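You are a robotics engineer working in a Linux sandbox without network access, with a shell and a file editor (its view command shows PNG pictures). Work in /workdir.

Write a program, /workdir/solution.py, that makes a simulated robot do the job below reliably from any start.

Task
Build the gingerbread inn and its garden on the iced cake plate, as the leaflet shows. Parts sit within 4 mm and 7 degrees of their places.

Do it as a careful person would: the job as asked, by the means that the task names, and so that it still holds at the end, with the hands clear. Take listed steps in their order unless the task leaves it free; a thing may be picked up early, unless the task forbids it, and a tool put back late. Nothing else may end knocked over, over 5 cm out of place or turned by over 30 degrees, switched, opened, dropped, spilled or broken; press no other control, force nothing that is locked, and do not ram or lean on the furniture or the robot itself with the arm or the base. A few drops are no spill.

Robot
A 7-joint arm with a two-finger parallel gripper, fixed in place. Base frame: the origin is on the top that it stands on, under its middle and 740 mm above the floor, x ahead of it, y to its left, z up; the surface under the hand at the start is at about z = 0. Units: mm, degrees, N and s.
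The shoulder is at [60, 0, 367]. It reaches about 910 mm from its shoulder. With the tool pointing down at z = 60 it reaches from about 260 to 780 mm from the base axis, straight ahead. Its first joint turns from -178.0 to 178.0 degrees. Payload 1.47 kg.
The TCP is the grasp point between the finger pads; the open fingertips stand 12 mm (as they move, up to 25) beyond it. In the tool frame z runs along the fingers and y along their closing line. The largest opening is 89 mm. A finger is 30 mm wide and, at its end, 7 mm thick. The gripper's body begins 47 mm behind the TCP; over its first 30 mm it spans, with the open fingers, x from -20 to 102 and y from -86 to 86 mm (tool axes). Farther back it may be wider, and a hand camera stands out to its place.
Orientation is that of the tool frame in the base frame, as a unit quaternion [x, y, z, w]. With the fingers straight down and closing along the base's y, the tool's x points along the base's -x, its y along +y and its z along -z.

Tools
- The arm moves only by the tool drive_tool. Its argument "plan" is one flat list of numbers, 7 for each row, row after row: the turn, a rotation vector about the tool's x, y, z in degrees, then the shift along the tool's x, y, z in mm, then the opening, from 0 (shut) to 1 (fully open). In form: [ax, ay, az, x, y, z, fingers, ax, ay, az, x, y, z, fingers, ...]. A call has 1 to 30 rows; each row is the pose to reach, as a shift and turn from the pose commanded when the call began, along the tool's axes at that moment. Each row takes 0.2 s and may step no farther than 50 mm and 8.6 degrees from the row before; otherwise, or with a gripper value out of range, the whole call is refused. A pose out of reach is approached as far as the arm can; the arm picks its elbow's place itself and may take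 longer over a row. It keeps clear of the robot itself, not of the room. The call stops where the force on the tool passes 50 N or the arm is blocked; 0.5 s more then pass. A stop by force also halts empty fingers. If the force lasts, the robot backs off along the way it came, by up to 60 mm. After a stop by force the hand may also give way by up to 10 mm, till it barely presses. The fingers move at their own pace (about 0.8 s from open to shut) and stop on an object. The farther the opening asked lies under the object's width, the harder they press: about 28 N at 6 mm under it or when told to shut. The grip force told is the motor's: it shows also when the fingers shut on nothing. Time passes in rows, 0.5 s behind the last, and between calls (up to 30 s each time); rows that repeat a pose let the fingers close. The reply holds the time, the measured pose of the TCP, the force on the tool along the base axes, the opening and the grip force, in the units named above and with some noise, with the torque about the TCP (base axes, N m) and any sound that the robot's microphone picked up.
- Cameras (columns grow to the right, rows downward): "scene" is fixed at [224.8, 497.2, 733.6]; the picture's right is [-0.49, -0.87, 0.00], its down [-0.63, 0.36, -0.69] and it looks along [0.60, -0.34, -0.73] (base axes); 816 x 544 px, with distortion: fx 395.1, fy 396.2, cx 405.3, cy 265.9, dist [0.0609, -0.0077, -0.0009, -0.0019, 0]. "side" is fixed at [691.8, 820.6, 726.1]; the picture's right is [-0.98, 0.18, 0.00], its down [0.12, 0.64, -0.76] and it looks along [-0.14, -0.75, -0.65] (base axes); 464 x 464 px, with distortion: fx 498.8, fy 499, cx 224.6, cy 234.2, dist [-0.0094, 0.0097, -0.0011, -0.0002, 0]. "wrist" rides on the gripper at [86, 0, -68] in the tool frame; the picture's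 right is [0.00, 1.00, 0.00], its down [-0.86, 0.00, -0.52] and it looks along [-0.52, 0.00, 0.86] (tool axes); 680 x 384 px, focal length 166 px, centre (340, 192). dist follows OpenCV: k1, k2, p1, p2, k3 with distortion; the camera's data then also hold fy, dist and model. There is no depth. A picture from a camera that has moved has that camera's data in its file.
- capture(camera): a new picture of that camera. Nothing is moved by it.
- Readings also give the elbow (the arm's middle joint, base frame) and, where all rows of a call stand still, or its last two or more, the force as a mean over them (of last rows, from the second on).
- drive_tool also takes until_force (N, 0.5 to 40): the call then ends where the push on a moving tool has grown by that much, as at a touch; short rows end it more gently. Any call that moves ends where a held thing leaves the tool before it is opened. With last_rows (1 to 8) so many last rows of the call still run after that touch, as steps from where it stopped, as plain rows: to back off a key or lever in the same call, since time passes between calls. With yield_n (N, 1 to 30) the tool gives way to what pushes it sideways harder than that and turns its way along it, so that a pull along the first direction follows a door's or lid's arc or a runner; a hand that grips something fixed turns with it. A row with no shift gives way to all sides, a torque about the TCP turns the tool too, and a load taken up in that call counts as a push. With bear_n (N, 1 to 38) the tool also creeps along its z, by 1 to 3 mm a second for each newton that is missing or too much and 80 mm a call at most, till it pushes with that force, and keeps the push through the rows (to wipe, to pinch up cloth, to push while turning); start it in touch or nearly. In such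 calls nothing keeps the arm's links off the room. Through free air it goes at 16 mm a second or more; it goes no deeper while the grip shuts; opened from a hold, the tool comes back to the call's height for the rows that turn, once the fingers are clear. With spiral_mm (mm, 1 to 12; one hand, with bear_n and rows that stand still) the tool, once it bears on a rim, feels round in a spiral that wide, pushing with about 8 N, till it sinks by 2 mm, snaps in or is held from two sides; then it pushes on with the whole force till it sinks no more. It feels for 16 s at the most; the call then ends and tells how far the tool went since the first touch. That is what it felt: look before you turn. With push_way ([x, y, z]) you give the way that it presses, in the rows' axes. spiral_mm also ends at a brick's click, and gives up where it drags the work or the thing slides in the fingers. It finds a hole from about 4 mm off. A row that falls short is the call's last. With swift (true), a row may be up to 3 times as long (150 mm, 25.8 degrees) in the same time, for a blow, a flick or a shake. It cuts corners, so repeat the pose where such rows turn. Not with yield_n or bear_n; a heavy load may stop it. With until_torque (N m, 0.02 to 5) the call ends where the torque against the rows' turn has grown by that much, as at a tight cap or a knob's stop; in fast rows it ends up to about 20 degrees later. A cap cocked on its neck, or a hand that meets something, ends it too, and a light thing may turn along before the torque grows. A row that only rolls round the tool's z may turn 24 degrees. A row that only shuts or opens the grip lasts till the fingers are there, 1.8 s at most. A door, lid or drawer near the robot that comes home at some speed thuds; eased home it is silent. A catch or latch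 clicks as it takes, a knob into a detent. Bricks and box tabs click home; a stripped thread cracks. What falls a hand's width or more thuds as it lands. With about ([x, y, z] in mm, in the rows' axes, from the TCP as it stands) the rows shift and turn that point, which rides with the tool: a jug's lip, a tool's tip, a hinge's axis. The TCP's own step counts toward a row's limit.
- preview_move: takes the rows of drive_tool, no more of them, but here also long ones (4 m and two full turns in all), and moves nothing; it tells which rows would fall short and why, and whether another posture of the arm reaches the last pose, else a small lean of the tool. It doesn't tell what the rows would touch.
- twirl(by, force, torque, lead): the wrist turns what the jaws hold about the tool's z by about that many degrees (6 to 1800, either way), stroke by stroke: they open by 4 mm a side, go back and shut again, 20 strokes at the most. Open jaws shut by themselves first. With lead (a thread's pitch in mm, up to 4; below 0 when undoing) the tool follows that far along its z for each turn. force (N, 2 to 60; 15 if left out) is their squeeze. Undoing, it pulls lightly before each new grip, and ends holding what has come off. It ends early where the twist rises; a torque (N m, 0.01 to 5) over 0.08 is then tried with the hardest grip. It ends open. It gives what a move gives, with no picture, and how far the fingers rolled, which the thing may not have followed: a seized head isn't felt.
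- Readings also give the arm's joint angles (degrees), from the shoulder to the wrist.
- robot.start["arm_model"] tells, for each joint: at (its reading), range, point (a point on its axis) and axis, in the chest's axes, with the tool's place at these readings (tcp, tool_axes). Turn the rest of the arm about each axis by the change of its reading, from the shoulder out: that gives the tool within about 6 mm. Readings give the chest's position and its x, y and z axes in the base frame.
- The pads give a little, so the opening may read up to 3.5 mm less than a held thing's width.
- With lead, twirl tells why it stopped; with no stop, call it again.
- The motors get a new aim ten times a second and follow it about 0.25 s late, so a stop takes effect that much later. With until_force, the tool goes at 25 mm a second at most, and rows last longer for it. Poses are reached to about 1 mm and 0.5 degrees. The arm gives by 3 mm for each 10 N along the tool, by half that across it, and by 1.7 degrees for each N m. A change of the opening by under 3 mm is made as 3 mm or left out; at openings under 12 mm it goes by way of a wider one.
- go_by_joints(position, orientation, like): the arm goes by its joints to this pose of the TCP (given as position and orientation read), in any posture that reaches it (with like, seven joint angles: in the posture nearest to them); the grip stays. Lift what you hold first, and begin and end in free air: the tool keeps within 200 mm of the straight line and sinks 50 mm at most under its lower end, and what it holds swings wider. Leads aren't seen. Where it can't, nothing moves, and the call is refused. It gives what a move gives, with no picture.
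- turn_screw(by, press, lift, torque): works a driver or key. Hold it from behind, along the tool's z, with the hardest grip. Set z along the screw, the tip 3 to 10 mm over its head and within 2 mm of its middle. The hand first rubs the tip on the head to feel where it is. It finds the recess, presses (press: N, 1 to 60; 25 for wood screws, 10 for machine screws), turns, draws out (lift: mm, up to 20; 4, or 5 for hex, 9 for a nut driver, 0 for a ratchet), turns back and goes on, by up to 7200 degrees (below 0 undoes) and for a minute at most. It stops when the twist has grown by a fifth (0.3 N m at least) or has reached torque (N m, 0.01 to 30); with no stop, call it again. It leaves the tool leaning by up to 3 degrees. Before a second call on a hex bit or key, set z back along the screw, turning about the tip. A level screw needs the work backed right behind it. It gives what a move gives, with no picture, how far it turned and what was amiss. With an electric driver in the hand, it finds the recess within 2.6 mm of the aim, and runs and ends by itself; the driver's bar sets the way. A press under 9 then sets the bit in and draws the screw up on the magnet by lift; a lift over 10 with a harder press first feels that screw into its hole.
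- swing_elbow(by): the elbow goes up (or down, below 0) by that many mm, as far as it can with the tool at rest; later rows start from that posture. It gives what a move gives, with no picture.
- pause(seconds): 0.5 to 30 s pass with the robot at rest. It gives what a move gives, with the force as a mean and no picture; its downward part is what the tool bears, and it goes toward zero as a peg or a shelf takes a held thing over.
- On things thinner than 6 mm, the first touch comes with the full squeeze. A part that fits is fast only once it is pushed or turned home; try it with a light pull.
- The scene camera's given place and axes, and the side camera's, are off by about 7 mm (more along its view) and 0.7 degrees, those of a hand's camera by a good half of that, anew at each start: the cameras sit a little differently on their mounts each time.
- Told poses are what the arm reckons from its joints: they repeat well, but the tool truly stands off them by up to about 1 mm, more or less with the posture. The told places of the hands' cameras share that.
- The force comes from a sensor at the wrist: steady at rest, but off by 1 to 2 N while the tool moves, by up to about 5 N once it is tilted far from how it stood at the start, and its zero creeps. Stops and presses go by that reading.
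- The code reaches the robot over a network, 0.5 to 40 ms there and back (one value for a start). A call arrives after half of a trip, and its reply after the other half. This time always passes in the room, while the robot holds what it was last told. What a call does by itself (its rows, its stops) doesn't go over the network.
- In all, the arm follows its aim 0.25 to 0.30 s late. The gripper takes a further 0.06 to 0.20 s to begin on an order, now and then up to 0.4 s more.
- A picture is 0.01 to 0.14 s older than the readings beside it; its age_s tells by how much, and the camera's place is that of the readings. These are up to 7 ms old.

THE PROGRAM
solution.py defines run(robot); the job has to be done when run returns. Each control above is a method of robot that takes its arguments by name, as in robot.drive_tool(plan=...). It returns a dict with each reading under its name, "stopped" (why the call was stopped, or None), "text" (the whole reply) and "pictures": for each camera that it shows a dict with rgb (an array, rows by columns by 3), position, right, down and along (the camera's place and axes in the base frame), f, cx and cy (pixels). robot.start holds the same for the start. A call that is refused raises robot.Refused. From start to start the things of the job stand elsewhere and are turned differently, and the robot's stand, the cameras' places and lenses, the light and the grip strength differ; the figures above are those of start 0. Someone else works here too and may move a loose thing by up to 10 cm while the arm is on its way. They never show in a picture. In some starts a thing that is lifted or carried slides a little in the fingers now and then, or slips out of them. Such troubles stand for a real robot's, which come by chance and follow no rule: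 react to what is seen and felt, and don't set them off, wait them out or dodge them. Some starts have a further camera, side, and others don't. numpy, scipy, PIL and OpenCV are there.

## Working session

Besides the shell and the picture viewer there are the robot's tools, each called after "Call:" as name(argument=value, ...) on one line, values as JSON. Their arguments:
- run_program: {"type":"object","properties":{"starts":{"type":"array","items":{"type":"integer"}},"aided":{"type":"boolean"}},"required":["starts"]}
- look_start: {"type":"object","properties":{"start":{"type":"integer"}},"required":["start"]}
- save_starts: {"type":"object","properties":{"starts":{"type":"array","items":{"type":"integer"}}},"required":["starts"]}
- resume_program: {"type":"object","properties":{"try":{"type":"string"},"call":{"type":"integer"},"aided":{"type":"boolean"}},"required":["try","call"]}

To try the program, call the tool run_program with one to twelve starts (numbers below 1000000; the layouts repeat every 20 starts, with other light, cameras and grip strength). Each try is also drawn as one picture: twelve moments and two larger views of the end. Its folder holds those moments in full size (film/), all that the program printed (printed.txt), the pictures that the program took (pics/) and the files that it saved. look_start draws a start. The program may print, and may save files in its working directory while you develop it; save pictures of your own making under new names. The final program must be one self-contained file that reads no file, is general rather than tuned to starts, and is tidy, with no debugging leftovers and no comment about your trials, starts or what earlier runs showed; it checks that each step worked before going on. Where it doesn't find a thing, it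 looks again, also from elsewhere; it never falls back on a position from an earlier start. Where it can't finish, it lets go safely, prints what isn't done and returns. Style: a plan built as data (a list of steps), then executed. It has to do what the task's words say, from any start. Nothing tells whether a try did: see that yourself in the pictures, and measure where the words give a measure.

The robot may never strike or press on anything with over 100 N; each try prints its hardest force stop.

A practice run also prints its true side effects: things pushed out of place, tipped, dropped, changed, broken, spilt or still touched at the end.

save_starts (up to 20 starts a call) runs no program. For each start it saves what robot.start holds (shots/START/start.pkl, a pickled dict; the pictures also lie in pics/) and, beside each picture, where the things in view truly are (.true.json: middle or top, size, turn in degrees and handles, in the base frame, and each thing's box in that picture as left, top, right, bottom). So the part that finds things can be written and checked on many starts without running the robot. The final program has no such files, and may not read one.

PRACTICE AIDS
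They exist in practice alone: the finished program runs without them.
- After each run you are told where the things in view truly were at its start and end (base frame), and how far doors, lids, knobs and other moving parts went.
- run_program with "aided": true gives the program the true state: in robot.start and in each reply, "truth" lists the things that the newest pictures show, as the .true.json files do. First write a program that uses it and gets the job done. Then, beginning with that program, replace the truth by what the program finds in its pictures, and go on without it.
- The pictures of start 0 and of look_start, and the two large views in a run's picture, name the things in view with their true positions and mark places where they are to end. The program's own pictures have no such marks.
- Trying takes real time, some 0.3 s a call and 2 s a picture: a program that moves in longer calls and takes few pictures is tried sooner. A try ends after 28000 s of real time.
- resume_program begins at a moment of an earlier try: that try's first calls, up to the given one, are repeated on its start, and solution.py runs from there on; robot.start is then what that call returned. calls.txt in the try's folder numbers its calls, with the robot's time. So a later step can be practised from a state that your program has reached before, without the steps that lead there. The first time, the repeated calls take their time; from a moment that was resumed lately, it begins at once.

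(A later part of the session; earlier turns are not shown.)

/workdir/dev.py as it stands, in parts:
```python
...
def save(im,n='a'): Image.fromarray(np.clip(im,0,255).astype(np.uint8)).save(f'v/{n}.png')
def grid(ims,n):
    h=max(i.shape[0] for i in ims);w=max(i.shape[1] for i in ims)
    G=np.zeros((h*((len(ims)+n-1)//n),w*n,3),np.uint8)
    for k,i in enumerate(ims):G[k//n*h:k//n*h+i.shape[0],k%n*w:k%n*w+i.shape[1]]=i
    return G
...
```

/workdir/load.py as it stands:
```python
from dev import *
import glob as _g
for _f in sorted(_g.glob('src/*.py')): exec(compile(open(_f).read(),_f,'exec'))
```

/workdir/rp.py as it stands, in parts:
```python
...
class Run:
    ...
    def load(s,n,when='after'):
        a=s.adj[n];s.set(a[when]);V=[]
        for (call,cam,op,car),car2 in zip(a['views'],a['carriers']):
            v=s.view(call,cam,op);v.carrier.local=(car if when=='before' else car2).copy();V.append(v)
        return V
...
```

```bash
cd /workdir; for s in 3 0 8 14; do ls -l --time-style=full-iso runs/012_start$s | awk '{print $7,$9}' | tr '\n' ' '; echo; ls -l --time-style=full-iso runs/012_start$s/pics | sed -n '2p;$p' | awk '{print $7,$9}'; done; grep -v "truth-model" runs/012_start3/log.txt | sed -n '/pick split fir/,$p' | cut -c1-200 | head -150
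```

```text
  16:41:04.738322152 adj.pkl 00:00:00.000000000 calls.txt 16:41:09.794630372 end.pkl 16:41:29.866321024 film 00:00:00.000000000 film.png 16:41:09.790321925 log.txt 16:41:09.774974500 pics 16:20:08.618378563 printed.txt 16:20:08.292592970 solution.py 
00:00:00.000000000 000_scene.json
00:00:00.000000000 440_wrist.png
  16:37:48.086865881 adj.pkl 00:00:00.000000000 calls.txt 16:37:53.319561215 end.pkl 16:38:13.802329829 film 00:00:00.000000000 film.png 16:37:53.314330749 log.txt 16:37:53.131719068 pics 16:37:51.502330830 printed.txt 16:20:08.786378555 solution.py 
00:00:00.000000000 000_scene.json
00:00:00.000000000 347_scene.png
  16:40:55.994322545 adj.pkl 00:00:00.000000000 calls.txt 16:41:00.688126119 end.pkl 16:41:22.866321338 film 00:00:00.000000000 film.png 16:41:00.686322334 log.txt 16:41:00.662005917 pics 16:20:08.514177744 printed.txt 16:20:08.159362655 solution.py 
00:00:00.000000000 000_scene.json
00:00:00.000000000 433_wrist.png
  16:22:26.781630484 adj.pkl 00:00:00.000000000 calls.txt 16:22:33.563433732 end.pkl 16:22:45.474371519 film 00:00:00.000000000 film.png 16:22:33.558372054 log.txt 16:22:33.454780071 pics 16:22:31.402372151 printed.txt 16:20:04.682378740 solution.py 
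00:00:00.000000000 000_scene.json
00:00:00.000000000 048_scene.png
[138  247.2] pick split fir#6 c0 tool[  0.   -0.  180.    0.   -0.   79.1]
[139  253.1]     drive n21  at [224.8  43.4 139.7] F [-0.2  0.3 -0. ] w 49.7 g 0.0 J7 -16.3  
[140  253.1]   fit59 board [ 0.   0.  -0.1  0.2  0.5 -0. ] (88, 152) | split fir#6 [ 0.  -0.   0.2 -0.2 -0.1  0. ] (61, 67) 0.3s
[141  254.8]     drive n4  at [224.7  43.  121.3] F [-0.1  0.3 -0.3] w 21.6 g 0.1 J7 -15.8  
[142  257.0]     drive n8 {'until_force': 5} at [224.6  42.6  93.6] F [-0.2  0.2  0.1] w 21.6 g 0.1 J7 -15.0  
[143  258.1]     drive n1  at [224.6  42.5  93.7] F [-0.2  0.2  0.2] w 8.1 g 1.1 J7 -15.4  
[144  259.1]     drive n1  at [224.5  42.5  93.6] F [-0.4  0.1 -0.1] w 14.0 g 0.1 J7 -15.4  
[145  260.1]     drive n1  at [224.5  42.5  93.6] F [-0.2  0.3 -0.1] w 8.1 g 0.0 J7 -15.4  
[146  261.0]     drive n1  at [224.5  42.5  93.5] F [-0.3  0.5  0.1] w 14.0 g 0.1 J7 -15.4  
[147  262.0]     drive n1  at [224.4  42.5  93.5] F [-0.2  0.3 -0. ] w 8.1 g 0.0 J7 -15.4  
[148  262.9]     drive n1  at [224.4  42.5  93.4] F [-0.1  0.2 -0.2] w 14.0 g 0.1 J7 -15.4  
[149  263.9]     drive n1  at [224.4  42.5  93.4] F [-0.3  0.3 -0.2] w 8.1 g 4.3 J7 -15.4  
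[150  263.9]   fit60 split fir#6 [ 0.  -0.1 -0.  -0.4 -0.1 -0.9] (60, 71) 0.3s
[151  266.0]     drive n6  at [224.4  43.  124.1] F [-0.1  0.1 -0.3] w 8.1 g 4.3 J7 -16.6  
[152  266.0]   fit61 split fir#6 [ 0.1 -0.4 -0.   0.  -0.  -0.8] (65, 73) 0.2s
[152  266.0] put split fir#6 split fir@[-122.    45.5] c0 tool[  0.   -0.  180.    0.   -0.   79.1]
[153  272.2]     drive n26  at [-122.    47.1  137.9] F [-0.1  0.2 -0.2] w 8.1 g 4.5 J7 25.0  
[154  272.2]   fit62 plate [-0.  -0.   0.  -0.1 -0.6  0.6] (190, 211) 0.3s
[154  272.2]   fit63 split fir#6 [ 0.1  0.2 -0.1 -0.7 -0.2 -0.9] (57, 63) 0.3s
[155  274.3]     drive n5  at [-122.2   46.3  121.9] F [-0.1  0.2 -0.3] w 8.1 g 4.7 J7 27.3  
[156  274.3]   fit64 plate [ 0.   0.   0.   0.  -0.1 -0.1] (182, 197) 0.3s
[156  274.3]   fit65 split fir#6 [ 0.2  0.2 -0.  -0.4 -0.2 -0.6] (50, 64) 0.2s
[157  276.1]     drive n3  at [-121.8   45.5  120.6] F [-0.1  0.1 -0.2] w 8.1 g 4.4 J7 27.6  
[158  278.0]     drive n7 {'until_force': 5} at [-122.1   45.4  109.5] F [-0.   0.3 -0.3] w 8.1 g 4.1 J7 29.7  
[159  279.4]     drive n3  at [-122.1   45.5  109.5] F [-0.2  0.1 -0. ] w 14.9 g 0.0 J7 30.1  
[160  281.7]     drive n9  at [-122.2   46.2  158.9] F [-0.4  0.2 -0.5] w 14.9 g 0.1 J7 22.9  
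[161  281.7]   fit66 plate [ 0.   0.  -0.   0.1  0.4 -0.1] (177, 193) | split fir#6 [ 0.5 -0.3  0.1  0.3  0.2 -0.1] (43, 58) 0.2s
[161  281.7] pick split fir#7 c0 tool[  0.   -0.  180.    0.   -0.   79.1]
[162  287.4]     drive n23  at [324.9  42.7 141.3] F [-0.   0.1 -0.2] w 50.0 g 0.1 J7 -12.6  
[163  287.4]   fit67 board [ 0.   0.   0.1 -0.3 -0.1 -0. ] (123, 170) | split fir#7 [ 0.   0.   1.   1.  -0.1 -0. ] (67, 73) 0.2s
[164  289.0]     drive n4  at [325.9  43.6 120.8] F [-0.2  0.1 -0. ] w 21.9 g 0.1 J7 -13.0  
[165  291.2]     drive n8 {'until_force': 5} at [324.9  43.4  93.2] F [ 0.1  0.4 -0. ] w 21.9 g 0.0 J7 -12.8  
[166  292.3]     drive n1  at [324.9  43.4  93.2] F [-0.   0.2 -0.2] w 8.1 g 0.4 J7 -12.8  
[167  293.3]     drive n1  at [324.9  43.4  93.2] F [-0.1  0.3 -0.1] w 14.0 g 0.0 J7 -12.8  
[168  294.4]     drive n1  at [324.9  43.4  93.2] F [-0.   0.2 -0.2] w 8.1 g 0.0 J7 -12.8  
[169  295.4]     drive n1  at [324.8  43.3  93.2] F [ 0.1  0.3 -0.2] w 14.0 g 0.1 J7 -12.8  
[170  296.4]     drive n1  at [324.8  43.3  93.2] F [-0.1  0.4 -0.1] w 8.1 g 0.0 J7 -12.8  
[171  297.3]     drive n1  at [324.8  43.3  93.1] F [-0.1  0.1 -0. ] w 14.0 g 0.0 J7 -12.8  
[172  298.3]     drive n1  at [324.9  43.2  93.1] F [-0.1  0.1 -0. ] w 8.1 g 4.1 J7 -12.8  
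[173  298.3]   fit68 split fir#7 [ 0.1 -0.2  0.  -0.7 -0.  -0.6] (66, 73) 0.2s
[174  300.3]     drive n6  at [324.4  43.7 123.7] F [-0.2 -0.  -0.3] w 8.1 g 4.1 J7 -13.3  
[175  300.3]   fit69 split fir#7 [ 0.1 -0.9 -0.  -0.1 -0.1 -1.1] (64, 70) 0.2s
[175  300.3] put split fir#7 split fir@[122.   45.5] c0 tool[  0.   -0.  180.    0.   -0.   79.1]
[176  305.1]     drive n20  at [121.9  45.9 137.1] F [-0.2  0.1 -0.4] w 8.1 g 4.0 J7 60.4  
[177  305.1]   fit70 plate [-0.  -0.1  0.  -0.4  0.9  0. ] (191, 207) 0.3s
[177  305.1]   fit71 split fir#7 [ 0.1 -0.1 -0.  -0.8 -0.1 -0.3] (59, 63) 0.2s
[178  307.3]     drive n5  at [122.1  46.  122.3] F [-0.2  0.3 -0. ] w 8.1 g 4.2 J7 61.2  
[179  307.3]   fit72 plate [-0.   0.  -0.   0.1  0.1  0.2] (180, 197) 0.3s
[179  307.3]   fit73 split fir#7 [ 0.1  0.1 -0.  -0.8 -0.1 -0.2] (52, 63) 0.2s
[180  309.0]     drive n3  at [121.8  45.9 121.2] F [-0.1  0.2 -0.3] w 8.1 g 3.5 J7 61.2  
[181  311.1]     drive n8 {'until_force': 5} at [122.6  45.9 108.9] F [-0.1  0.4  0.9] w 8.1 g 3.9 J7 61.8  
[182  312.5]     drive n3  at [122.6  45.9 108.9] F [-0.4  0.2  0. ] w 14.9 g 0.1 J7 61.8  
[183  314.9]     drive n9  at [122.3  45.7 158.5] F [-0.3 -0.   0.1] w 14.9 g 0.2 J7 58.9  
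[184  314.9]   fit74 plate [-0.  -0.1  0.   0.3 -0.   0. ] (186, 200) | split fir#7 [-0.5 -0.3 -0.5 -0.   0.1  0.1] (49, 55) 0.2s
[184  314.9] pick pointed fir#8 c7 tool[  0.   -0.  180.    0.   -0.  101.9]
[185  332.4]     drive n20  at [224.8  94.2 155. ] F [-0.1  0.2  0. ] w 50.0 g 0.0 J7 -9.0  
[186  332.4]   fit75 board [ 0.   0.  -0.1  0.1  0.2 -0. ] (136, 178) | pointed fir#8 [ 0.   0.   0.   0.4 -0.2 -0. ] (53, 58) 0.2s
[187  334.0]     drive n4  at [225.7  94.7 135.2] F [-0.2  0.1  0. ] w 21.9 g 0.0 J7 -8.5  
[188  336.0]     drive n7 {'until_force': 5} at [225.2  94.  115. ] F [-0.1  0.1  0. ] w 21.9 g 0.0 J7 -7.8  
[189  337.2]     drive n1  at [225.2  94.  115. ] F [-0.2  0.2  0. ] w 8.1 g 0.0 J7 -7.8  
[190  338.1]     drive n1  at [225.2  94.  115. ] F [-0.3  0.1  0. ] w 14.0 g 0.0 J7 -7.8  
[191  339.1]     drive n1  at [225.2  94.  115. ] F [-0.1  0.1  0. ] w 8.1 g 0.0 J7 -7.8  
[192  340.2]     drive n1  at [225.2  94.  114.9] F [-0.1  0.2 -0.1] w 14.0 g 0.1 J7 -7.8  
[193  341.2]     drive n1  at [225.1  94.  114.9] F [-0.3 -0.   0. ] w 8.1 g 0.1 J7 -7.8  
[194  342.2]     drive n1  at [225.1  94.  114.9] F [-0.1  0.3  0.1] w 14.0 g 0.0 J7 -7.8  
[195  343.1]     drive n1  at [225.1  94.  114.8] F [-0.3 -0.  -0.1] w 8.1 g 3.9 J7 -7.8  
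[196  343.1]   fit76 pointed fir#8 [ 0.1  0.5 -0.  -0.8 -0.  -0. ] (54, 69) 0.2s
[197  345.2]     drive n6  at [225.3  94.3 144.8] F [-0.1  0.3 -0.2] w 8.1 g 4.0 J7 -9.4  
[198  345.2]   fit77 pointed fir#8 [ 0.1  0.5 -0.  -0.8 -0.  -0.1] (55, 71) 0.2s
[198  345.2] put pointed fir#8 pointed fir@[-122.    45.5] c7 tool[  0.   -0.  180.    0.   -0.  101.9]
[199  350.6]     drive n21  at [-121.5   46.2  229.2] F [-0.   0.3 -0.3] w 8.1 g 3.5 J7 -72.4  
[200  350.6]   fit78 plate [ 0.1  0.  -0.2  0.8 -1.3 -0.1] (144, 149) 0.1s
[200  350.6]   fit79 pointed fir#8 [ 0.1  0.2  0.  -0.4 -0.  -0. ] (40, 50) 0.2s
[201  352.5]     drive n5  at [-121.9   45.7  212.3] F [-0.3  0.3 -0.2] w 8.1 g 4.1 J7 -71.3  
[202  352.5]   fit80 plate [ 0.   0.   0.1 -0.5  0.2  0.3] (150, 157) 0.2s
[202  352.5]   fit81 pointed fir#8 [ 0.1  0.1 -0.  -0.3 -0.1 -0.1] (35, 47) 0.2s
[203  354.1]     drive n3  at [-122.3   45.3  211.9] F [-0.1  0.6 -0.4] w 8.1 g 3.7 J7 -70.7  
[204  356.9]     drive n11 {'until_force': 5} at [-122.2   46.2  175.4] F [ 0.1  0.4 -0.1] w 8.1 g 3.7 J7 -69.6  
[205  362.1]     drive n23 {'until_force': 5} at [-121.8   45.5  131.3] F [-0.2  0.4  0.1] w 8.1 g 3.8 J7 -64.9  
[206  363.4]     drive n3  at [-121.7   45.5  131.3] F [-0.2  0.2 -0.3] w 14.9 g 0.1 J7 -65.3  
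[207  365.6]     drive n8  at [-121.7   45.5  181.4] F [-0.2  0.3 -0.3] w 14.9 g 0.1 J7 -71.1  
[208  365.6]   fit82 plate [ 0.  -0.   0.   0.3 -0.1 -0. ] (140, 143) | pointed fir#8 [-0.1  0.7 -0.2  0.3 -0.1 -0.4] (17, 19) 0.3s
[208  365.6] pick pointed fir#9 c7 tool[  0.   -0.    0.   -0.    0.  101.9]
[209  373.1]     drive n21  at [324.1  95.9 153.8] F [-0.2  0.5 -0.3] w 49.7 g 0.1 J7 -8.7  
[210  373.1]   fit83 board [ 0.   0.   0.  -0.2 -0.  -0. ] (173, 192) | pointed fir#9 [ 0.   0.   0.   0.4 -0.3 -0. ] (58, 60) 0.2s
[211  374.7]     drive n4  at [323.8  95.3 136.3] F [-0.2  0.4 -0.3] w 21.6 g 0.0 J7 -8.2  
[212  376.7]     drive n7 {'until_force': 5} at [324.3  96.3 114.3] F [-0.4  0.3 -0.2] w 21.6 g 0.2 J7 -7.8  
[213  377.6]     drive n1  at [324.3  96.3 114.4] F [-0.2  0.1 -0.1] w 8.1 g 1.8 J7 -7.8  
[214  378.6]     drive n1  at [324.3  96.3 114.3] F [-0.1  0.2 -0.2] w 14.0 g 0.1 J7 -7.8  
[215  379.6]     drive n1  at [324.3  96.3 114.3] F [-0.3  0.2 -0.2] w 8.1 g 0.4 J7 -7.8  
[216  380.5]     drive n1  at [324.3  96.3 114.3] F [-0.4  0.2 -0.2] w 14.0 g 0.0 J7 -7.8  
[217  381.7]     drive n1  at [324.3  96.3 114.3] F [-0.2  0.3 -0.2] w 8.1 g 0.1 J7 -7.8  
[218  382.6]     drive n1  at [324.3  96.3 114.3] F [-0.1  0.1 -0.2] w 14.0 g 0.0 J7 -7.8  
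[219  383.6]     drive n1  at [324.3  96.3 114.3] F [-0.3  0.2 -0.4] w 8.1 g 0.0 J7 -7.8  
[220  384.7]     drive n1  at [324.3  96.3 114.3] F [-0.2  0.1 -0.3] w 14.0 g 0.0 J7 -7.8  
[221  385.7]     drive n1  at [324.3  96.3 114.3] F [-0.2  0.2 -0.3] w 8.1 g 3.8 J7 -7.8  
[222  385.7]   fit84 pointed fir#9 [-0.2 -0.  -0.1 -0.   0.1  0.3] (55, 69) 0.2s
[223  387.7]     drive n6  at [324.2  96.3 144.3] F [-0.5  0.5 -0.6] w 8.1 g 3.4 J7 -8.5  
[224  387.7]   fit85 pointed fir#9 [-0.1 -0.  -0.   0.3  0.2 -0.1] (54, 71) 0.2s
[224  387.7] put pointed fir#9 pointed fir@[122.   45.5] c7 tool[  0.   -0.    0.   -0.    0.  101.9]
[225  391.6]     drive n14  at [122.3  44.8 228.9] F [-0.3  0.5 -0.7] w 8.1 g 4.4 J7 -30.1  
[226  391.6]   fit86 plate [-0.   0.  -0.  -0.4  1.3  0.1] (80, 93) 0.3s
[226  391.6]   fit87 pointed fir#9 [-0.1 -0.2 -0.   0.3  0.1 -0.6] (35, 49) 0.2s
[227  393.7]     drive n5  at [122.4  46.  212.9] F [-0.2  0.3 -0.6] w 8.1 g 4.1 J7 -27.7  
[228  393.7]   fit88 plate [ 0.   0.   0.1 -0.5  0.2  0. ] (76, 90) 0.3s
[228  393.7]   fit89 pointed fir#9 [-0.1 -0.3 -0.   0.5  0.  -0.6] (35, 48) 0.3s
[229  395.4]     drive n3  at [122.   45.3 211.6] F [-0.2  0.4 -0.6] w 8.1 g 4.3 J7 -27.7  
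[230  398.2]     drive n11 {'until_force': 5} at [122.   45.5 174.8] F [-0.5  0.3 -0.7] w 8.1 g 3.6 J7 -25.4  
[231  403.4]     drive n23 {'until_force': 5} at [122.1  45.3 132. ] F [-0.5  0.5 -0.6] w 8.1 g 3.7 J7 -22.1  
[232  404.7]     drive n3  at [122.2  45.2 132. ] F [-0.5  0.2 -0.4] w 14.9 g 0.0 J7 -22.1  
[233  406.9]     drive n8  at [122.5  46.1 180.9] F [-0.6  0.4 -0.5] w 14.9 g 0.1 J7 -26.2  
[234  406.9]   fit90 plate [-0.   0.  -0.1  0.2 -0.3 -0.2] (80, 99) | pointed fir#9 [ 0.4 -0.2 -0.1  0.4  0.  -0.1] (25, 27) 0.3s
[234  406.9] pick orange gumdrop#17 c3 tool[ 0.  -0.   0.  -0.   0.  31.2]
[235  415.9]     drive n30  at [ -81.9 -168.2  190.3] F [-0.5  0.4 -0.2] w 49.7 g 0.1 J7 111.4  
[236  417.7]     drive n6  at [ -80.9 -169.5   84.3] F [-0.6  0.2 -0.3] w 49.7 g 0.0 J7 110.9  
[237  417.7]   fit91 board [ 0.   0.  -0.1  2.2 -0.3 -0. ] (63, 64) | orange gumdrop#17 [ 0.  -0.   0.  -0.1 -0.7 -0. ] (27, 27) 0.2s
[238  419.3]     drive n4  at [ -78.4 -169.9   66.2] F [-0.6  0.3 -0.5] w 31.6 g 0.0 J7 111.6  
[239  421.2]     drive n7 {'until_force': 5} at [ -79.1 -170.6   45.4] F [-0.4  0.5 -0.2] w 31.6 g 0.1 J7 111.3  
[240  422.8]     drive n3  at [ -79.  -170.6   45.4] F [-0.5  0.3  0.2] w 16.7 g 3.9 J7 111.3  
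[241  422.8]   fit92 orange gumdrop#17 [ 0.  -0.2 -0.  -0.1 -0.1 -0.5] (12, 18) 0.3s
[242  424.9]     drive n6  at [ -78.6 -170.2   75.7] F [-0.4  0.4 -0.5] w 16.7 g 4.6 J7 111.0  
[243  424.9]   fit93 orange gumdrop#17 [-0.  -0.7 -0.   0.6  0.  -0.7] (10, 20) 0.3s
[243  424.9] put orange gumdrop#17 gumdrop@[ 87.5 -57.5] c3 tool[ 0.  -0.   0.  -0.   0.  31.2]
[244  431.4]     drive n27  at [ 87.5 -57.   86.8] F [-0.5 -0.  -0.6] w 16.7 g 3.8 J7 16.8  
[245  431.4]   fit94 plate [-0.  -0.   0.   0.6 -0.1  0.3] (159, 171) 0.3s
[245  431.4]   fit95 orange gumdrop#17 [ 0.  -0.1  0.   0.4 -0.1 -0.5] (12, 23) 0.3s
[246  433.6]     drive n5  at [ 87.6 -57.6  70.6] F [-0.5  0.3 -0.4] w 16.7 g 4.3 J7 16.7  
[247  433.6]   fit96 plate [-0.   0.   0.  -0.1 -0.4 -0.1] (149, 158) 0.2s
[247  433.6]   fit97 orange gumdrop#17 [-0.  -0.1 -0.  -0.6  0.  -0.6] (12, 20) 0.2s
[248  435.2]     drive n3  at [ 87.9 -57.3  69.7] F [-0.4  0.2 -0.6] w 16.7 g 4.6 J7 17.4  
[249  436.9]     drive n6 {'until_force': 5} at [ 87.5 -57.8  64.9] F [-0.3  0.1 -0.5] w 16.7 g 4.4 J7 17.9 stopped in row 6: the force on the tool changed by as much as was aske 
[250  438.3]     drive n3  at [ 87.5 -57.8  64.9] F [-0.4  0.2 -0.5] w 25.1 g 0.1 J7 17.9  
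[251  440.4]     drive n8  at [ 87.5 -57.3 114.4] F [-0.7  0.3 -0.5] w 25.1 g 0.0 J7 15.0  
[252  440.4]   fit98 plate [-0.  -0.  -0.   0.3  0.4  0. ] (176, 183) | orange gumdrop#17 [-0.4  0.6  0.   1.5  1.9  1.4] (20, 25) 0.3s
[252  440.4] pick purple gumdrop#19 c6 tool[ 0.  -6.   0.  -8.6  0.  31.1]
[253  454.3]     drive n25  at [  22.1 -172.2   85.9] F [-0.3  0.3 -0.5] w 50.5 g 0.1 J7 101.1  
[254  454.3]   fit99 board [ 0.   0.  -0.1 -0.1  0.3 -0. ] (41, 44) | purple gumdrop#19 [ 0.  -0.   0.   0.1 -0.2 -0. ] (29, 30) 0.2s
[255  455.9]     drive n4  at [  22.  -171.4   66.7] F [-0.5  0.3 -0.4] w 32.4 g 0.1 J7 100.8  
[256  457.8]     drive n7 {'until_force': 5} at [  22.6 -172.    45. ] F [-0.5  0.2 -0.3] w 32.4 g 0.1 J7 102.1  
[257  459.2]     drive n3  at [  22.6 -172.    45.1] F [-0.5  0.3 -0.2] w 16.5 g 3.8 J7 102.1  
[258  459.2]   fit100 purple gumdrop#19 [-0.   0.  -0.  -0.4  0.  -0.9] (11, 16) 0.3s
[259  461.3]     drive n6  at [  22.2 -171.7   74.9] F [-0.4  0.2 -0.5] w 16.5 g 4.3 J7 102.0  
[260  461.3]   fit101 purple gumdrop#19 [-0.   0.  -0.   0.7  0.   0.2] (12, 22) 0.2s
[260  461.3] put purple gumdrop#19 gumdrop@[ 35.  -57.5] c6 tool[ 0.  -6.   0.  -8.6  0.  31.1]
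[261  466.1]     drive n19  at [ 34.4 -65.7  87. ] F [-0.4  0.2 -0.3] w 16.5 g 4.1 J7 45.3  
[262  466.1]   fit102 plate [-0.   0.   0.  -0.5 -0.3 -0.3] (148, 165) 0.3s
[262  466.1]   fit103 purple gumdrop#19 [-0.  -0.1 -0.  -0.6  0.  -1. ] (6, 22) 0.3s
[263  468.3]     drive n5  at [ 34.6 -65.4  70.7] F [-0.3  0.3 -0. ] w 16.5 g 4.7 J7 45.7  
[264  468.3]   fit104 plate [ 0.  -0.   0.  -0.1 -0.1 -0.1] (152, 164) 0.3s
[264  468.3]   fit105 purple gumdrop#19 [-0.  -0.1 -0.  -0.5  0.  -0.9] (7, 22) 0.3s
```

```bash
cd /workdir && export OMP_NUM_THREADS=1 && cat dev.py | head -60; grep -v "truth-model" runs/012_start3/log.txt | sed -n '/^\[264/,$p' | grep -v "drive n[0-9]*  at" | cut -c1-200 | head -120; grep -h "force on the tool changed" runs/012_start*/log.txt | cut -c1-120
```

```text
import json,glob,pickle,os,numpy as np,cv2
from PIL import Image
from scipy.spatial.transform import Rotation as Rot
np.set_printoptions(precision=2,suppress=True,linewidth=170)
STARTS=[s for s in range(20) if s!=9]
def start(s): return pickle.load(open(f'shots/{s}/start.pkl','rb'))
def things(s):
    ths={}
    for f in glob.glob(f'shots/{s}/pics/*.true.json'):
        for th in json.load(open(f))['things']: ths[(th['name'],tuple(th['centre']))]=th
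    return list(ths.values())
def Tz(x,y,a,z=0):
    T=np.eye(4);T[:3,:3]=Rot.from_euler('z',a,degrees=True).as_matrix();T[:3,3]=x,y,z;return T
def plateT(s):
    pl=[t for t in things(s) if 'plate' in t['name']][0]
    return Tz(*pl['centre'][:2],pl['yaw'])
def ap(T,p): return np.asarray(p,float)@T[:3,:3].T+T[:3,3]
def proj(c,P):
    P=np.asarray(P,float)-c['position'];R=np.array([c['right'],c['down'],c['along']])
    q=P@R.T;x=q[...,0]/q[...,2];y=q[...,1]/q[...,2]
    if 'dist' in c:
        k1,k2,p1,p2,k3=c['dist'];r2=x*x+y*y;g=1+r2*(k1+r2*(k2+r2*k3))
        x,y=x*g+2*p1*x*y+p2*(r2+2*x*x),y*g+p1*(r2+2*y*y)+2*p2*x*y
    return np.stack([c['f']*x+c['cx'],c.get('fy',c['f'])*y+c['cy']],-1)
def loadpic(p):
    c=json.load(open(p[:-4]+'.json'));c['rgb']=np.array(Image.open(p).convert('RGB'))
    for k in('position','right','down','along'):c[k]=np.array(c[k])
    return c
def ortho(c,T,o,u,v,w,h,res,interp=cv2.INTER_CUBIC):
    U,V=np.meshgrid((np.arange(int(w/res))+.5)*res,(np.arange(int(h/res))+.5)*res)
    P=np.array(o,float)+U[...,None]*np.array(u,float)+V[...,None]*np.array(v,float)
    m=(proj(c,ap(T,P))-0.5).astype(np.float32)
    return cv2.remap(c['rgb'],m[...,0],m[...,1],interp)
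def save(im,n='a'): Image.fromarray(np.clip(im,0,255).astype(np.uint8)).save(f'v/{n}.png')
def grid(ims,n):
    h=max(i.shape[0] for i in ims);w=max(i.shape[1] for i in ims)
    G=np.zeros((h*((len(ims)+n-1)//n),w*n,3),np.uint8)
    for k,i in enumerate(ims):G[k//n*h:k//n*h+i.shape[0],k%n*w:k%n*w+i.shape[1]]=i
    return G
def og(c,o,u,v,w,h,res,step=10,T=np.eye(4),gain=1.):
    im=np.clip(ortho(c,T,o,u,v,w,h,res)*float(gain),0,255).astype(np.uint8)
    iu=int(np.argmax(np.abs(u)));iv=int(np.argmax(np.abs(v)))
    for a in range(int(np.ceil(min(o[iu],o[iu]+w*u[iu])/step))*step,int(max(o[iu],o[iu]+w*u[iu]))+1,step):
        X=int(round((a-o[iu])/u[iu]/res-.5))
        cv2.putText(im,str(a),(X-10,11),0,.38,(255,255,0),1)
        for b in range(int(np.ceil(min(o[iv],o[iv]+h*v[iv])/step))*step,int(max(o[iv],o[iv]+h*v[iv]))+1,step):
            Y=int(round((b-o[iv])/v[iv]/res-.5));cv2.drawMarker(im,(X,Y),(0,255,255),cv2.MARKER_CROSS,5,1)
            if X<step/res: cv2.putText(im,str(b),(0,Y+4),0,.38,(255,255,0),1)
    return im
def cal():
    C=pickle.load(open('cal_003_start8.pkl','rb'));Ti=np.linalg.inv(Tz(0.3,-.9,-.35))
    for c in C:
        c['position']=ap(Ti,c['position'])
        for k in('right','down','along'):c[k]=Ti[:3,:3]@c[k]
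    return C
[264  468.3]   fit104 plate [ 0.  -0.   0.  -0.1 -0.1 -0.1] (152, 164) 0.3s
[264  468.3]   fit105 purple gumdrop#19 [-0.  -0.1 -0.  -0.5  0.  -0.9] (7, 22) 0.3s
[266  471.8]     drive n6 {'until_force': 5} at [ 35.2 -65.7  61.4] F [0.5 0.1 1.3] w 16.5 g 4.6 J7 45.6  
[269  475.5]   fit106 plate [ 0.  -0.  -0.   0.1  0.1  0.1] (160, 173) | purple gumdrop#19 [ 0.1 -0.  -0.  -0.3 -0.2 -0.2] (15, 19) 0.3s
[269  475.5] pick yellow gumdrop#16 c6 tool[ 0.  -6.   0.  -8.6  0.  31.1]
[271  486.5]   fit107 board [ 0.  -0.   0.2 -0.7 -0.5 -0. ] (76, 82) | yellow gumdrop#16 [-0.  -0.  -0.   0.4 -0.3 -0. ] (29, 29) 0.2s
[273  490.1]     drive n7 {'until_force': 5} at [-142.7 -170.    45.9] F [-0.2  0.1 -0.2] w 32.1 g 0.1 J7 95.7  
[275  491.7]   fit108 yellow gumdrop#16 [-0.  -0.1 -0.  -0.2  0.  -0.9] (10, 20) 0.3s
[277  493.8]   fit109 yellow gumdrop#16 [-0.   0.3  0.   0.2  0.   0.8] (8, 23) 0.2s
[277  493.8] put yellow gumdrop#16 gumdrop@[-35.  -57.5] c6 tool[ 0.  -6.   0.  -8.6  0.  31.1]
[279  498.8]   fit110 plate [-0.   0.  -0.   0.1 -0.3 -0.1] (159, 172) 0.3s
[279  498.8]   fit111 yellow gumdrop#16 [ 0.   0.2  0.   0.3 -0.   0.4] (8, 24) 0.3s
[281  501.0]   fit112 plate [-0.  -0.   0.   0.1 -0.1  0. ] (167, 180) 0.3s
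[281  501.0]   fit113 yellow gumdrop#16 [ 0.   0.1  0.   0.7 -0.  -0.4] (15, 24) 0.3s
[283  504.5]     drive n6 {'until_force': 5} at [-35.3 -66.5  61.9] F [-0.9 -0.2  1.7] w 16.7 g 4.1 J7 39.1  
[286  508.2]   fit114 plate [ 0.   0.  -0.  -0.2  0.1 -0. ] (168, 178) | yellow gumdrop#16 [ 0.1 -0.2  0.  -0.5  0.1 -0.3] (16, 18) 0.3s
[286  508.2] pick red gumdrop#18 c3 tool[ 0.  -0.   0.  -0.   0.  31.2]
[288  514.5]   fit115 board [ 0.  -0.  -0.2  0.5  0.2 -0. ] (28, 28) | red gumdrop#18 [ 0.   0.   0.   0.1 -0.3 -0. ] (28, 28) 0.2s
[290  518.1]     drive n7 {'until_force': 5} at [ -24.2 -169.3   45.8] F [-0.3  0.2 -0.4] w 32.4 g 0.0 J7 103.5  
[292  519.6]   fit116 red gumdrop#18 [ 0.  -0.2  0.   0.8  0.  -0.4] (13, 20) 0.3s
[294  521.7]   fit117 red gumdrop#18 [ 0.  -0.3  0.   0.8 -0.  -0.1] (11, 19) 0.3s
[294  521.7] put red gumdrop#18 gumdrop@[-87.5 -57.5] c3 tool[ 0.  -0.   0.  -0.   0.  31.2]
[296  525.4]   fit118 plate [-0.   0.   0.2 -0.8 -0.1  0.5] (123, 136) 0.2s
[296  525.4]   fit119 red gumdrop#18 [ 0.  -0.2  0.  -0.2 -0.1 -0.7] (13, 20) 0.2s
[298  527.4]   fit120 plate [ 0.   0.   0.   0.2  0.3 -0.1] (83, 102) 0.2s
[298  527.4]   fit121 red gumdrop#18 [ 0.  -0.2  0.  -0.2 -0.1 -0.7] (13, 20) 0.2s
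[300  530.8]     drive n6 {'until_force': 5} at [-86.8 -57.9  64.7] F [-0.2 -0.  -0.4] w 16.5 g 4.4 J7 89.6 stopped in row 6: the force on the tool changed by as much as was aske 
[303  534.3]   fit122 plate [ 0.   0.  -0.1  0.  -0.2  0.5] (150, 167) | red gumdrop#18 [ 0.5 -0.2  0.   0.8 -1.6  0.3] (19, 21) 0.3s
[303  534.3] pick sign#12 c2 tool[ -9.4  -0.  179.8  -2.5  -0.   67. ]
[306  542.6]   fit123 board [ 0.   0.   0.1 -1.3 -0.1 -0. ] (138, 168) | sign#12 [-0.   0.   0.   0.6  0.2 -0. ] (40, 43) 0.2s
[308  546.4]     drive n8 {'until_force': 5} at [332.8 -23.6  79.8] F [-0.3  0.2 -0.5] w 21.9 g 0.1 J7 -20.0  
[310  547.9]   fit124 sign#12 [-0.   0.  -0.  -0.7 -0.  -1.2] (27, 31) 0.3s
[312  550.0]   fit125 sign#12 [-0.  -0.2  0.  -1.   0.  -1.5] (33, 38) 0.3s
[312  550.0] put sign#12 sign@[128.  -39.5] c2 tool[ -9.4  -0.  179.8  -2.5  -0.   67. ]
[314  553.6]   fit126 plate [ 0.   0.1 -0.   0.6  0.2 -0.5] (44, 48) 0.3s
[314  553.6]   fit127 sign#12 [ 0.   0.5 -0.  -0.9 -0.  -1.1] (28, 32) 0.3s
[316  555.8]   fit128 plate [-0.   0.  -0.  -0.   0.   0.1] (37, 41) 0.3s
[316  555.8]   fit129 sign#12 [-0.  -0.2 -0.  -0.8 -0.  -1. ] (27, 32) 0.3s
[318  559.7]     drive n8 {'until_force': 5} at [125.5 -39.7  97.1] F [-0.3 -0.2  0.2] w 7.6 g 8.7 J7 -26.3  
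[321  563.4]   fit130 plate [ 0.  -0.  -0.1 -0.   0.4 -0.2] (73, 95) | sign#12 [ 0.4 -0.4 -0.1 -0.   0.1 -0.3] (30, 47) 0.3s
[321  563.4] pick fence#10 c2 tool[ 0.  -0.   0.  -0.   0.  38.6]
[323  568.5]   fit131 board [-0.  -0.   0.1  0.3  3.   0. ] (45, 63) | fence#10 [ 0.   0.   0.5  0.2 -3.5 -0. ] (57, 66) 0.3s
[325  572.5]     drive n9 {'until_force': 5} at [234.8 -61.9  53.2] F [-0.2  0.4 -0.1] w 22.4 g 0.1 J7 -22.9  
[327  574.0]   fit132 fence#10 [-0.   0.3 -0.  -0.3  0.  -0.3] (33, 42) 0.3s
[329  576.1]   fit133 fence#10 [-0.1 -0.2 -0.1  0.8  0.1 -1. ] (48, 49) 0.2s
[329  576.1] put fence#10 fence@[-95.  -95.5] c2 tool[ 0.  -0.   0.  -0.   0.  38.6]
[332  585.0]   fit134 plate [ 0.  -0.1  0.1  0.2 -0.7  0.1] (56, 72) 0.2s
[332  585.0]   fit135 fence#10 [-0.1 -0.1 -0.   0.9  0.1 -0.9] (45, 49) 0.4s
[334  587.2]   fit136 plate [-0.  -0.  -0.   0.  -0.2  0.1] (42, 67) 0.3s
[334  587.2]   fit137 fence#10 [-0.1 -0.  -0.1  0.8  0.2 -0.9] (46, 49) 0.3s
[336  590.9]     drive n7 {'until_force': 5} at [-94.5 -95.7  68.7] F [-0.4  0.5  0.3] w 7.6 g 21.8 J7 111.0  
[339  594.7]   fit138 plate [-0.  -0.  -0.1  0.1  0.  -0.2] (77, 120) | fence#10 [ 0.1  0.1  0.2  0.6 -0.1 -0.9] (43, 61) 0.3s
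[339  594.7] pick fence#11 c2 tool[ 0.  -0.   0.  -0.   0.  38.6]
[342  604.5]   fit139 board [-0.  -0.  -0.1 -0.3  0.7  0. ] (42, 82) | fence#11 [ 0.   0.  -1.1  0.2 -3.6  0. ] (59, 66) 0.3s
[344  608.5]     drive n9 {'until_force': 5} at [234.6  -8.6  52.3] F [-0.2  0.3 -0.5] w 21.9 g 0.0 J7 -16.9  
[346  610.1]   fit140 fence#11 [ 0.  -0.2 -0.   0.7  0.1 -0.8] (38, 51) 0.2s
[348  612.1]   fit141 fence#11 [-0.  -0.3 -0.1  0.8  0.1 -0.8] (49, 55) 0.2s
[348  612.1] put fence#11 fence@[ 95.  -95.5] c2 tool[ 0.  -0.   0.  -0.   0.  38.6]
[350  615.9]   fit142 plate [ 0.   0.1  0.1 -0.4  0.5 -0.1] (74, 90) 0.3s
[350  615.9]   fit143 fence#11 [-0.1 -0.7 -0.1  0.8  0.2 -0.3] (47, 55) 0.3s
[352  618.1]   fit144 plate [0.  0.1 0.1 0.  0.2 0.1] (62, 78) 0.3s
[352  618.1]   fit145 fence#11 [-0.1 -0.6 -0.1  0.9  0.2 -0.5] (48, 55) 0.3s
[354  621.9]     drive n7 {'until_force': 5} at [ 95.4 -95.8  70. ] F [-0.5  0.4  0.8] w 8.1 g 9.4 J7 -32.0  
[357  625.6]   fit146 plate [ 0.   0.  -0.   0.   0.2 -0.1] (129, 153) | fence#11 [ 0.6  0.4  0.1 -0.3  0.6  0. ] (49, 61) 0.3s
[357  625.6] pick stick#13 c0 tool[ 0.  -0.   0.  -0.   0.  65.7]
[360  634.6]   fit147 board [ 0.   0.  -0.4  2.  -3.  -0. ] (40, 42) | stick#13 [ 0.   0.  -0.  -0.5 -0.3 -0. ] (27, 27) 0.3s
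[362  638.4]     drive n8 {'until_force': 5} at [  85.6 -170.6   80.2] F [-0.4  0.3 -0.5] w 23.5 g 0.1 J7 106.8  
[364  640.0]   fit148 stick#13 [-0.  -0.1  0.  -0.2  0.1 -0.4] (11, 17) 0.2s
[366  642.0]   fit149 stick#13 [-0.1 -0.5  0.   0.4  0.2 -0.5] (27, 35) 0.3s
[366  642.0] put stick#13 stick@[-28.  -95.5] c0 tool[ 0.  -0.   0.  -0.   0.  65.7]
[368  645.2]   fit150 plate [-0.  -0.  -0.1  0.8 -0.7 -0.2] (143, 188) 0.3s
[368  645.2]   fit151 stick#13 [ 0.  -0.2  0.   0.8  0.1  0.3] (9, 19) 0.3s
[370  647.3]   fit152 plate [-0.  -0.1  0.1 -0.6  0.1  0.1] (127, 169) 0.3s
[370  647.3]   fit153 stick#13 [ 0.   0.4 -0.   0.2  0.   0.2] (3, 13) 0.3s
[372  651.7]     drive n10 {'until_force': 5} at [-27.6 -95.3  95.7] F [ 0.  -0.  -0.1] w 8.4 g 8.2 J7 87.0  
[375  655.2]   fit154 plate [ 0.  -0.  -0.1  0.5 -0.1  0.1] (164, 218) | stick#13 [-0.9  0.1 -0.   0.  -0.4 -0.2] (11, 13) 0.2s
[375  655.2] pick stick#14 c0 tool[ 0.  -0.   0.  -0.   0.  65.7]
[377  659.2]   fit155 board [ 0.   0.  -0.1 -1.4  0.8 -0. ] (70, 70) | stick#14 [ 0.  0.  0.  1. -0. -0.] (26, 28) 0.2s
[379  663.0]     drive n8 {'until_force': 5} at [ 140.  -168.3   80.6] F [-0.1  0.4 -0.2] w 22.7 g 0.1 J7 111.3  
[381  664.6]   fit156 stick#14 [ 0.  -0.  -0.  -0.  -0.  -0.3] (8, 10) 0.2s
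[383  666.6]   fit157 stick#14 [-0.  -0.5 -0.   0.7  0.  -0.5] (24, 29) 0.2s
[383  666.6] put stick#14 stick@[ 28.  -95.5] c0 tool[ 0.  -0.   0.  -0.   0.  65.7]
[385  669.9]   fit158 plate [-0.  -0.1  0.  -0.3  0.4  0. ] (187, 207) 0.3s
[385  669.9]   fit159 stick#14 [ 0.  -0.2 -0.   1.1 -0.1  0.1] (0, 4) 0.3s
[387  672.0]   fit160 plate [-0.  -0.1  0.1 -0.  -0.1  0.1] (181, 206) 0.2s
[387  672.0]   fit161 stick#14 [-0.  -0.5 -0.   0.7 -0.  -0.5] (0, 4) 0.2s
[389  676.2]     drive n10 {'until_force': 5} at [ 28.1 -95.1  95.7] F [0.1 0.1 0.2] w 8.1 g 19.6 J7 78.9  
[392  679.9]   fit162 plate [ 0.   0.  -0.1  0.2  0.2 -0.1] (182, 213) | stick#14 [-0.1  0.4 -0.   0.2 -0.1 -0. ]  0.3s
[394  684.8] END plate [   0.2   -0.1   -0.8  325.8 -347.2    0.1]
[116  239.4]     drive n4 {'until_force': 4} at [-11.3  38.1 173. ] F [0.7 0.4 0.4] w 7.6 g 22.2 J7 37.0 stopped in row 
[295  559.1]     drive n6 {'until_force': 5} at [-87.8 -58.   64.5] F [-0.1  0.6 -0. ] w 16.8 g 6.1 J7 18.3 stopped in r
[ 43   80.8]     drive n7 {'until_force': 5} at [-55.3  35.1  96.3] F [ 0.2 -0.4 -0.2] w 7.6 g 21.6 J7 25.3 stopped in r
[118  214.4]     drive n5 {'until_force': 4} at [-11.5  35.2 172.6] F [0.2 0.3 0.6] w 7.6 g 21.1 J7 65.1 stopped in row 
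[249  436.9]     drive n6 {'until_force': 5} at [ 87.5 -57.8  64.9] F [-0.3  0.1 -0.5] w 16.7 g 4.4 J7 17.9 stopped in r
[300  530.8]     drive n6 {'until_force': 5} at [-86.8 -57.9  64.7] F [-0.2 -0.  -0.4] w 16.5 g 4.4 J7 89.6 stopped in r
[119  217.5]     drive n5 {'until_force': 4} at [-10.8  36.3 173.4] F [ 0.9  0.7 -1.5] w 8.0 g 9.2 J7 71.8 stopped in ro
[244  436.6]     drive n6 {'until_force': 5} at [ 87.2 -58.2  64. ] F [ 0.  -0.  -0.4] w 17.1 g 4.2 J7 -22.3 stopped in 
[261  471.8]     drive n6 {'until_force': 5} at [ 35.9 -66.6  61.6] F [ 0.3 -0.8  0.2] w 16.7 g 3.3 J7 -0.9 stopped in r
```

```bash
cd /workdir && export OMP_NUM_THREADS=1 && python3 - <<'E'
from rp import *
R=Run('012_start3')
ims=[]
for n in (96,98,104,122):
    for v in R.load(n):
        ims.append(cv2.resize(v.rgb[40:260,170:510].astype(np.uint8),None,fx=2.6,fy=2.6,interpolation=cv2.INTER_CUBIC))
save(grid(ims,2))
E
```

```text
(no output)
```

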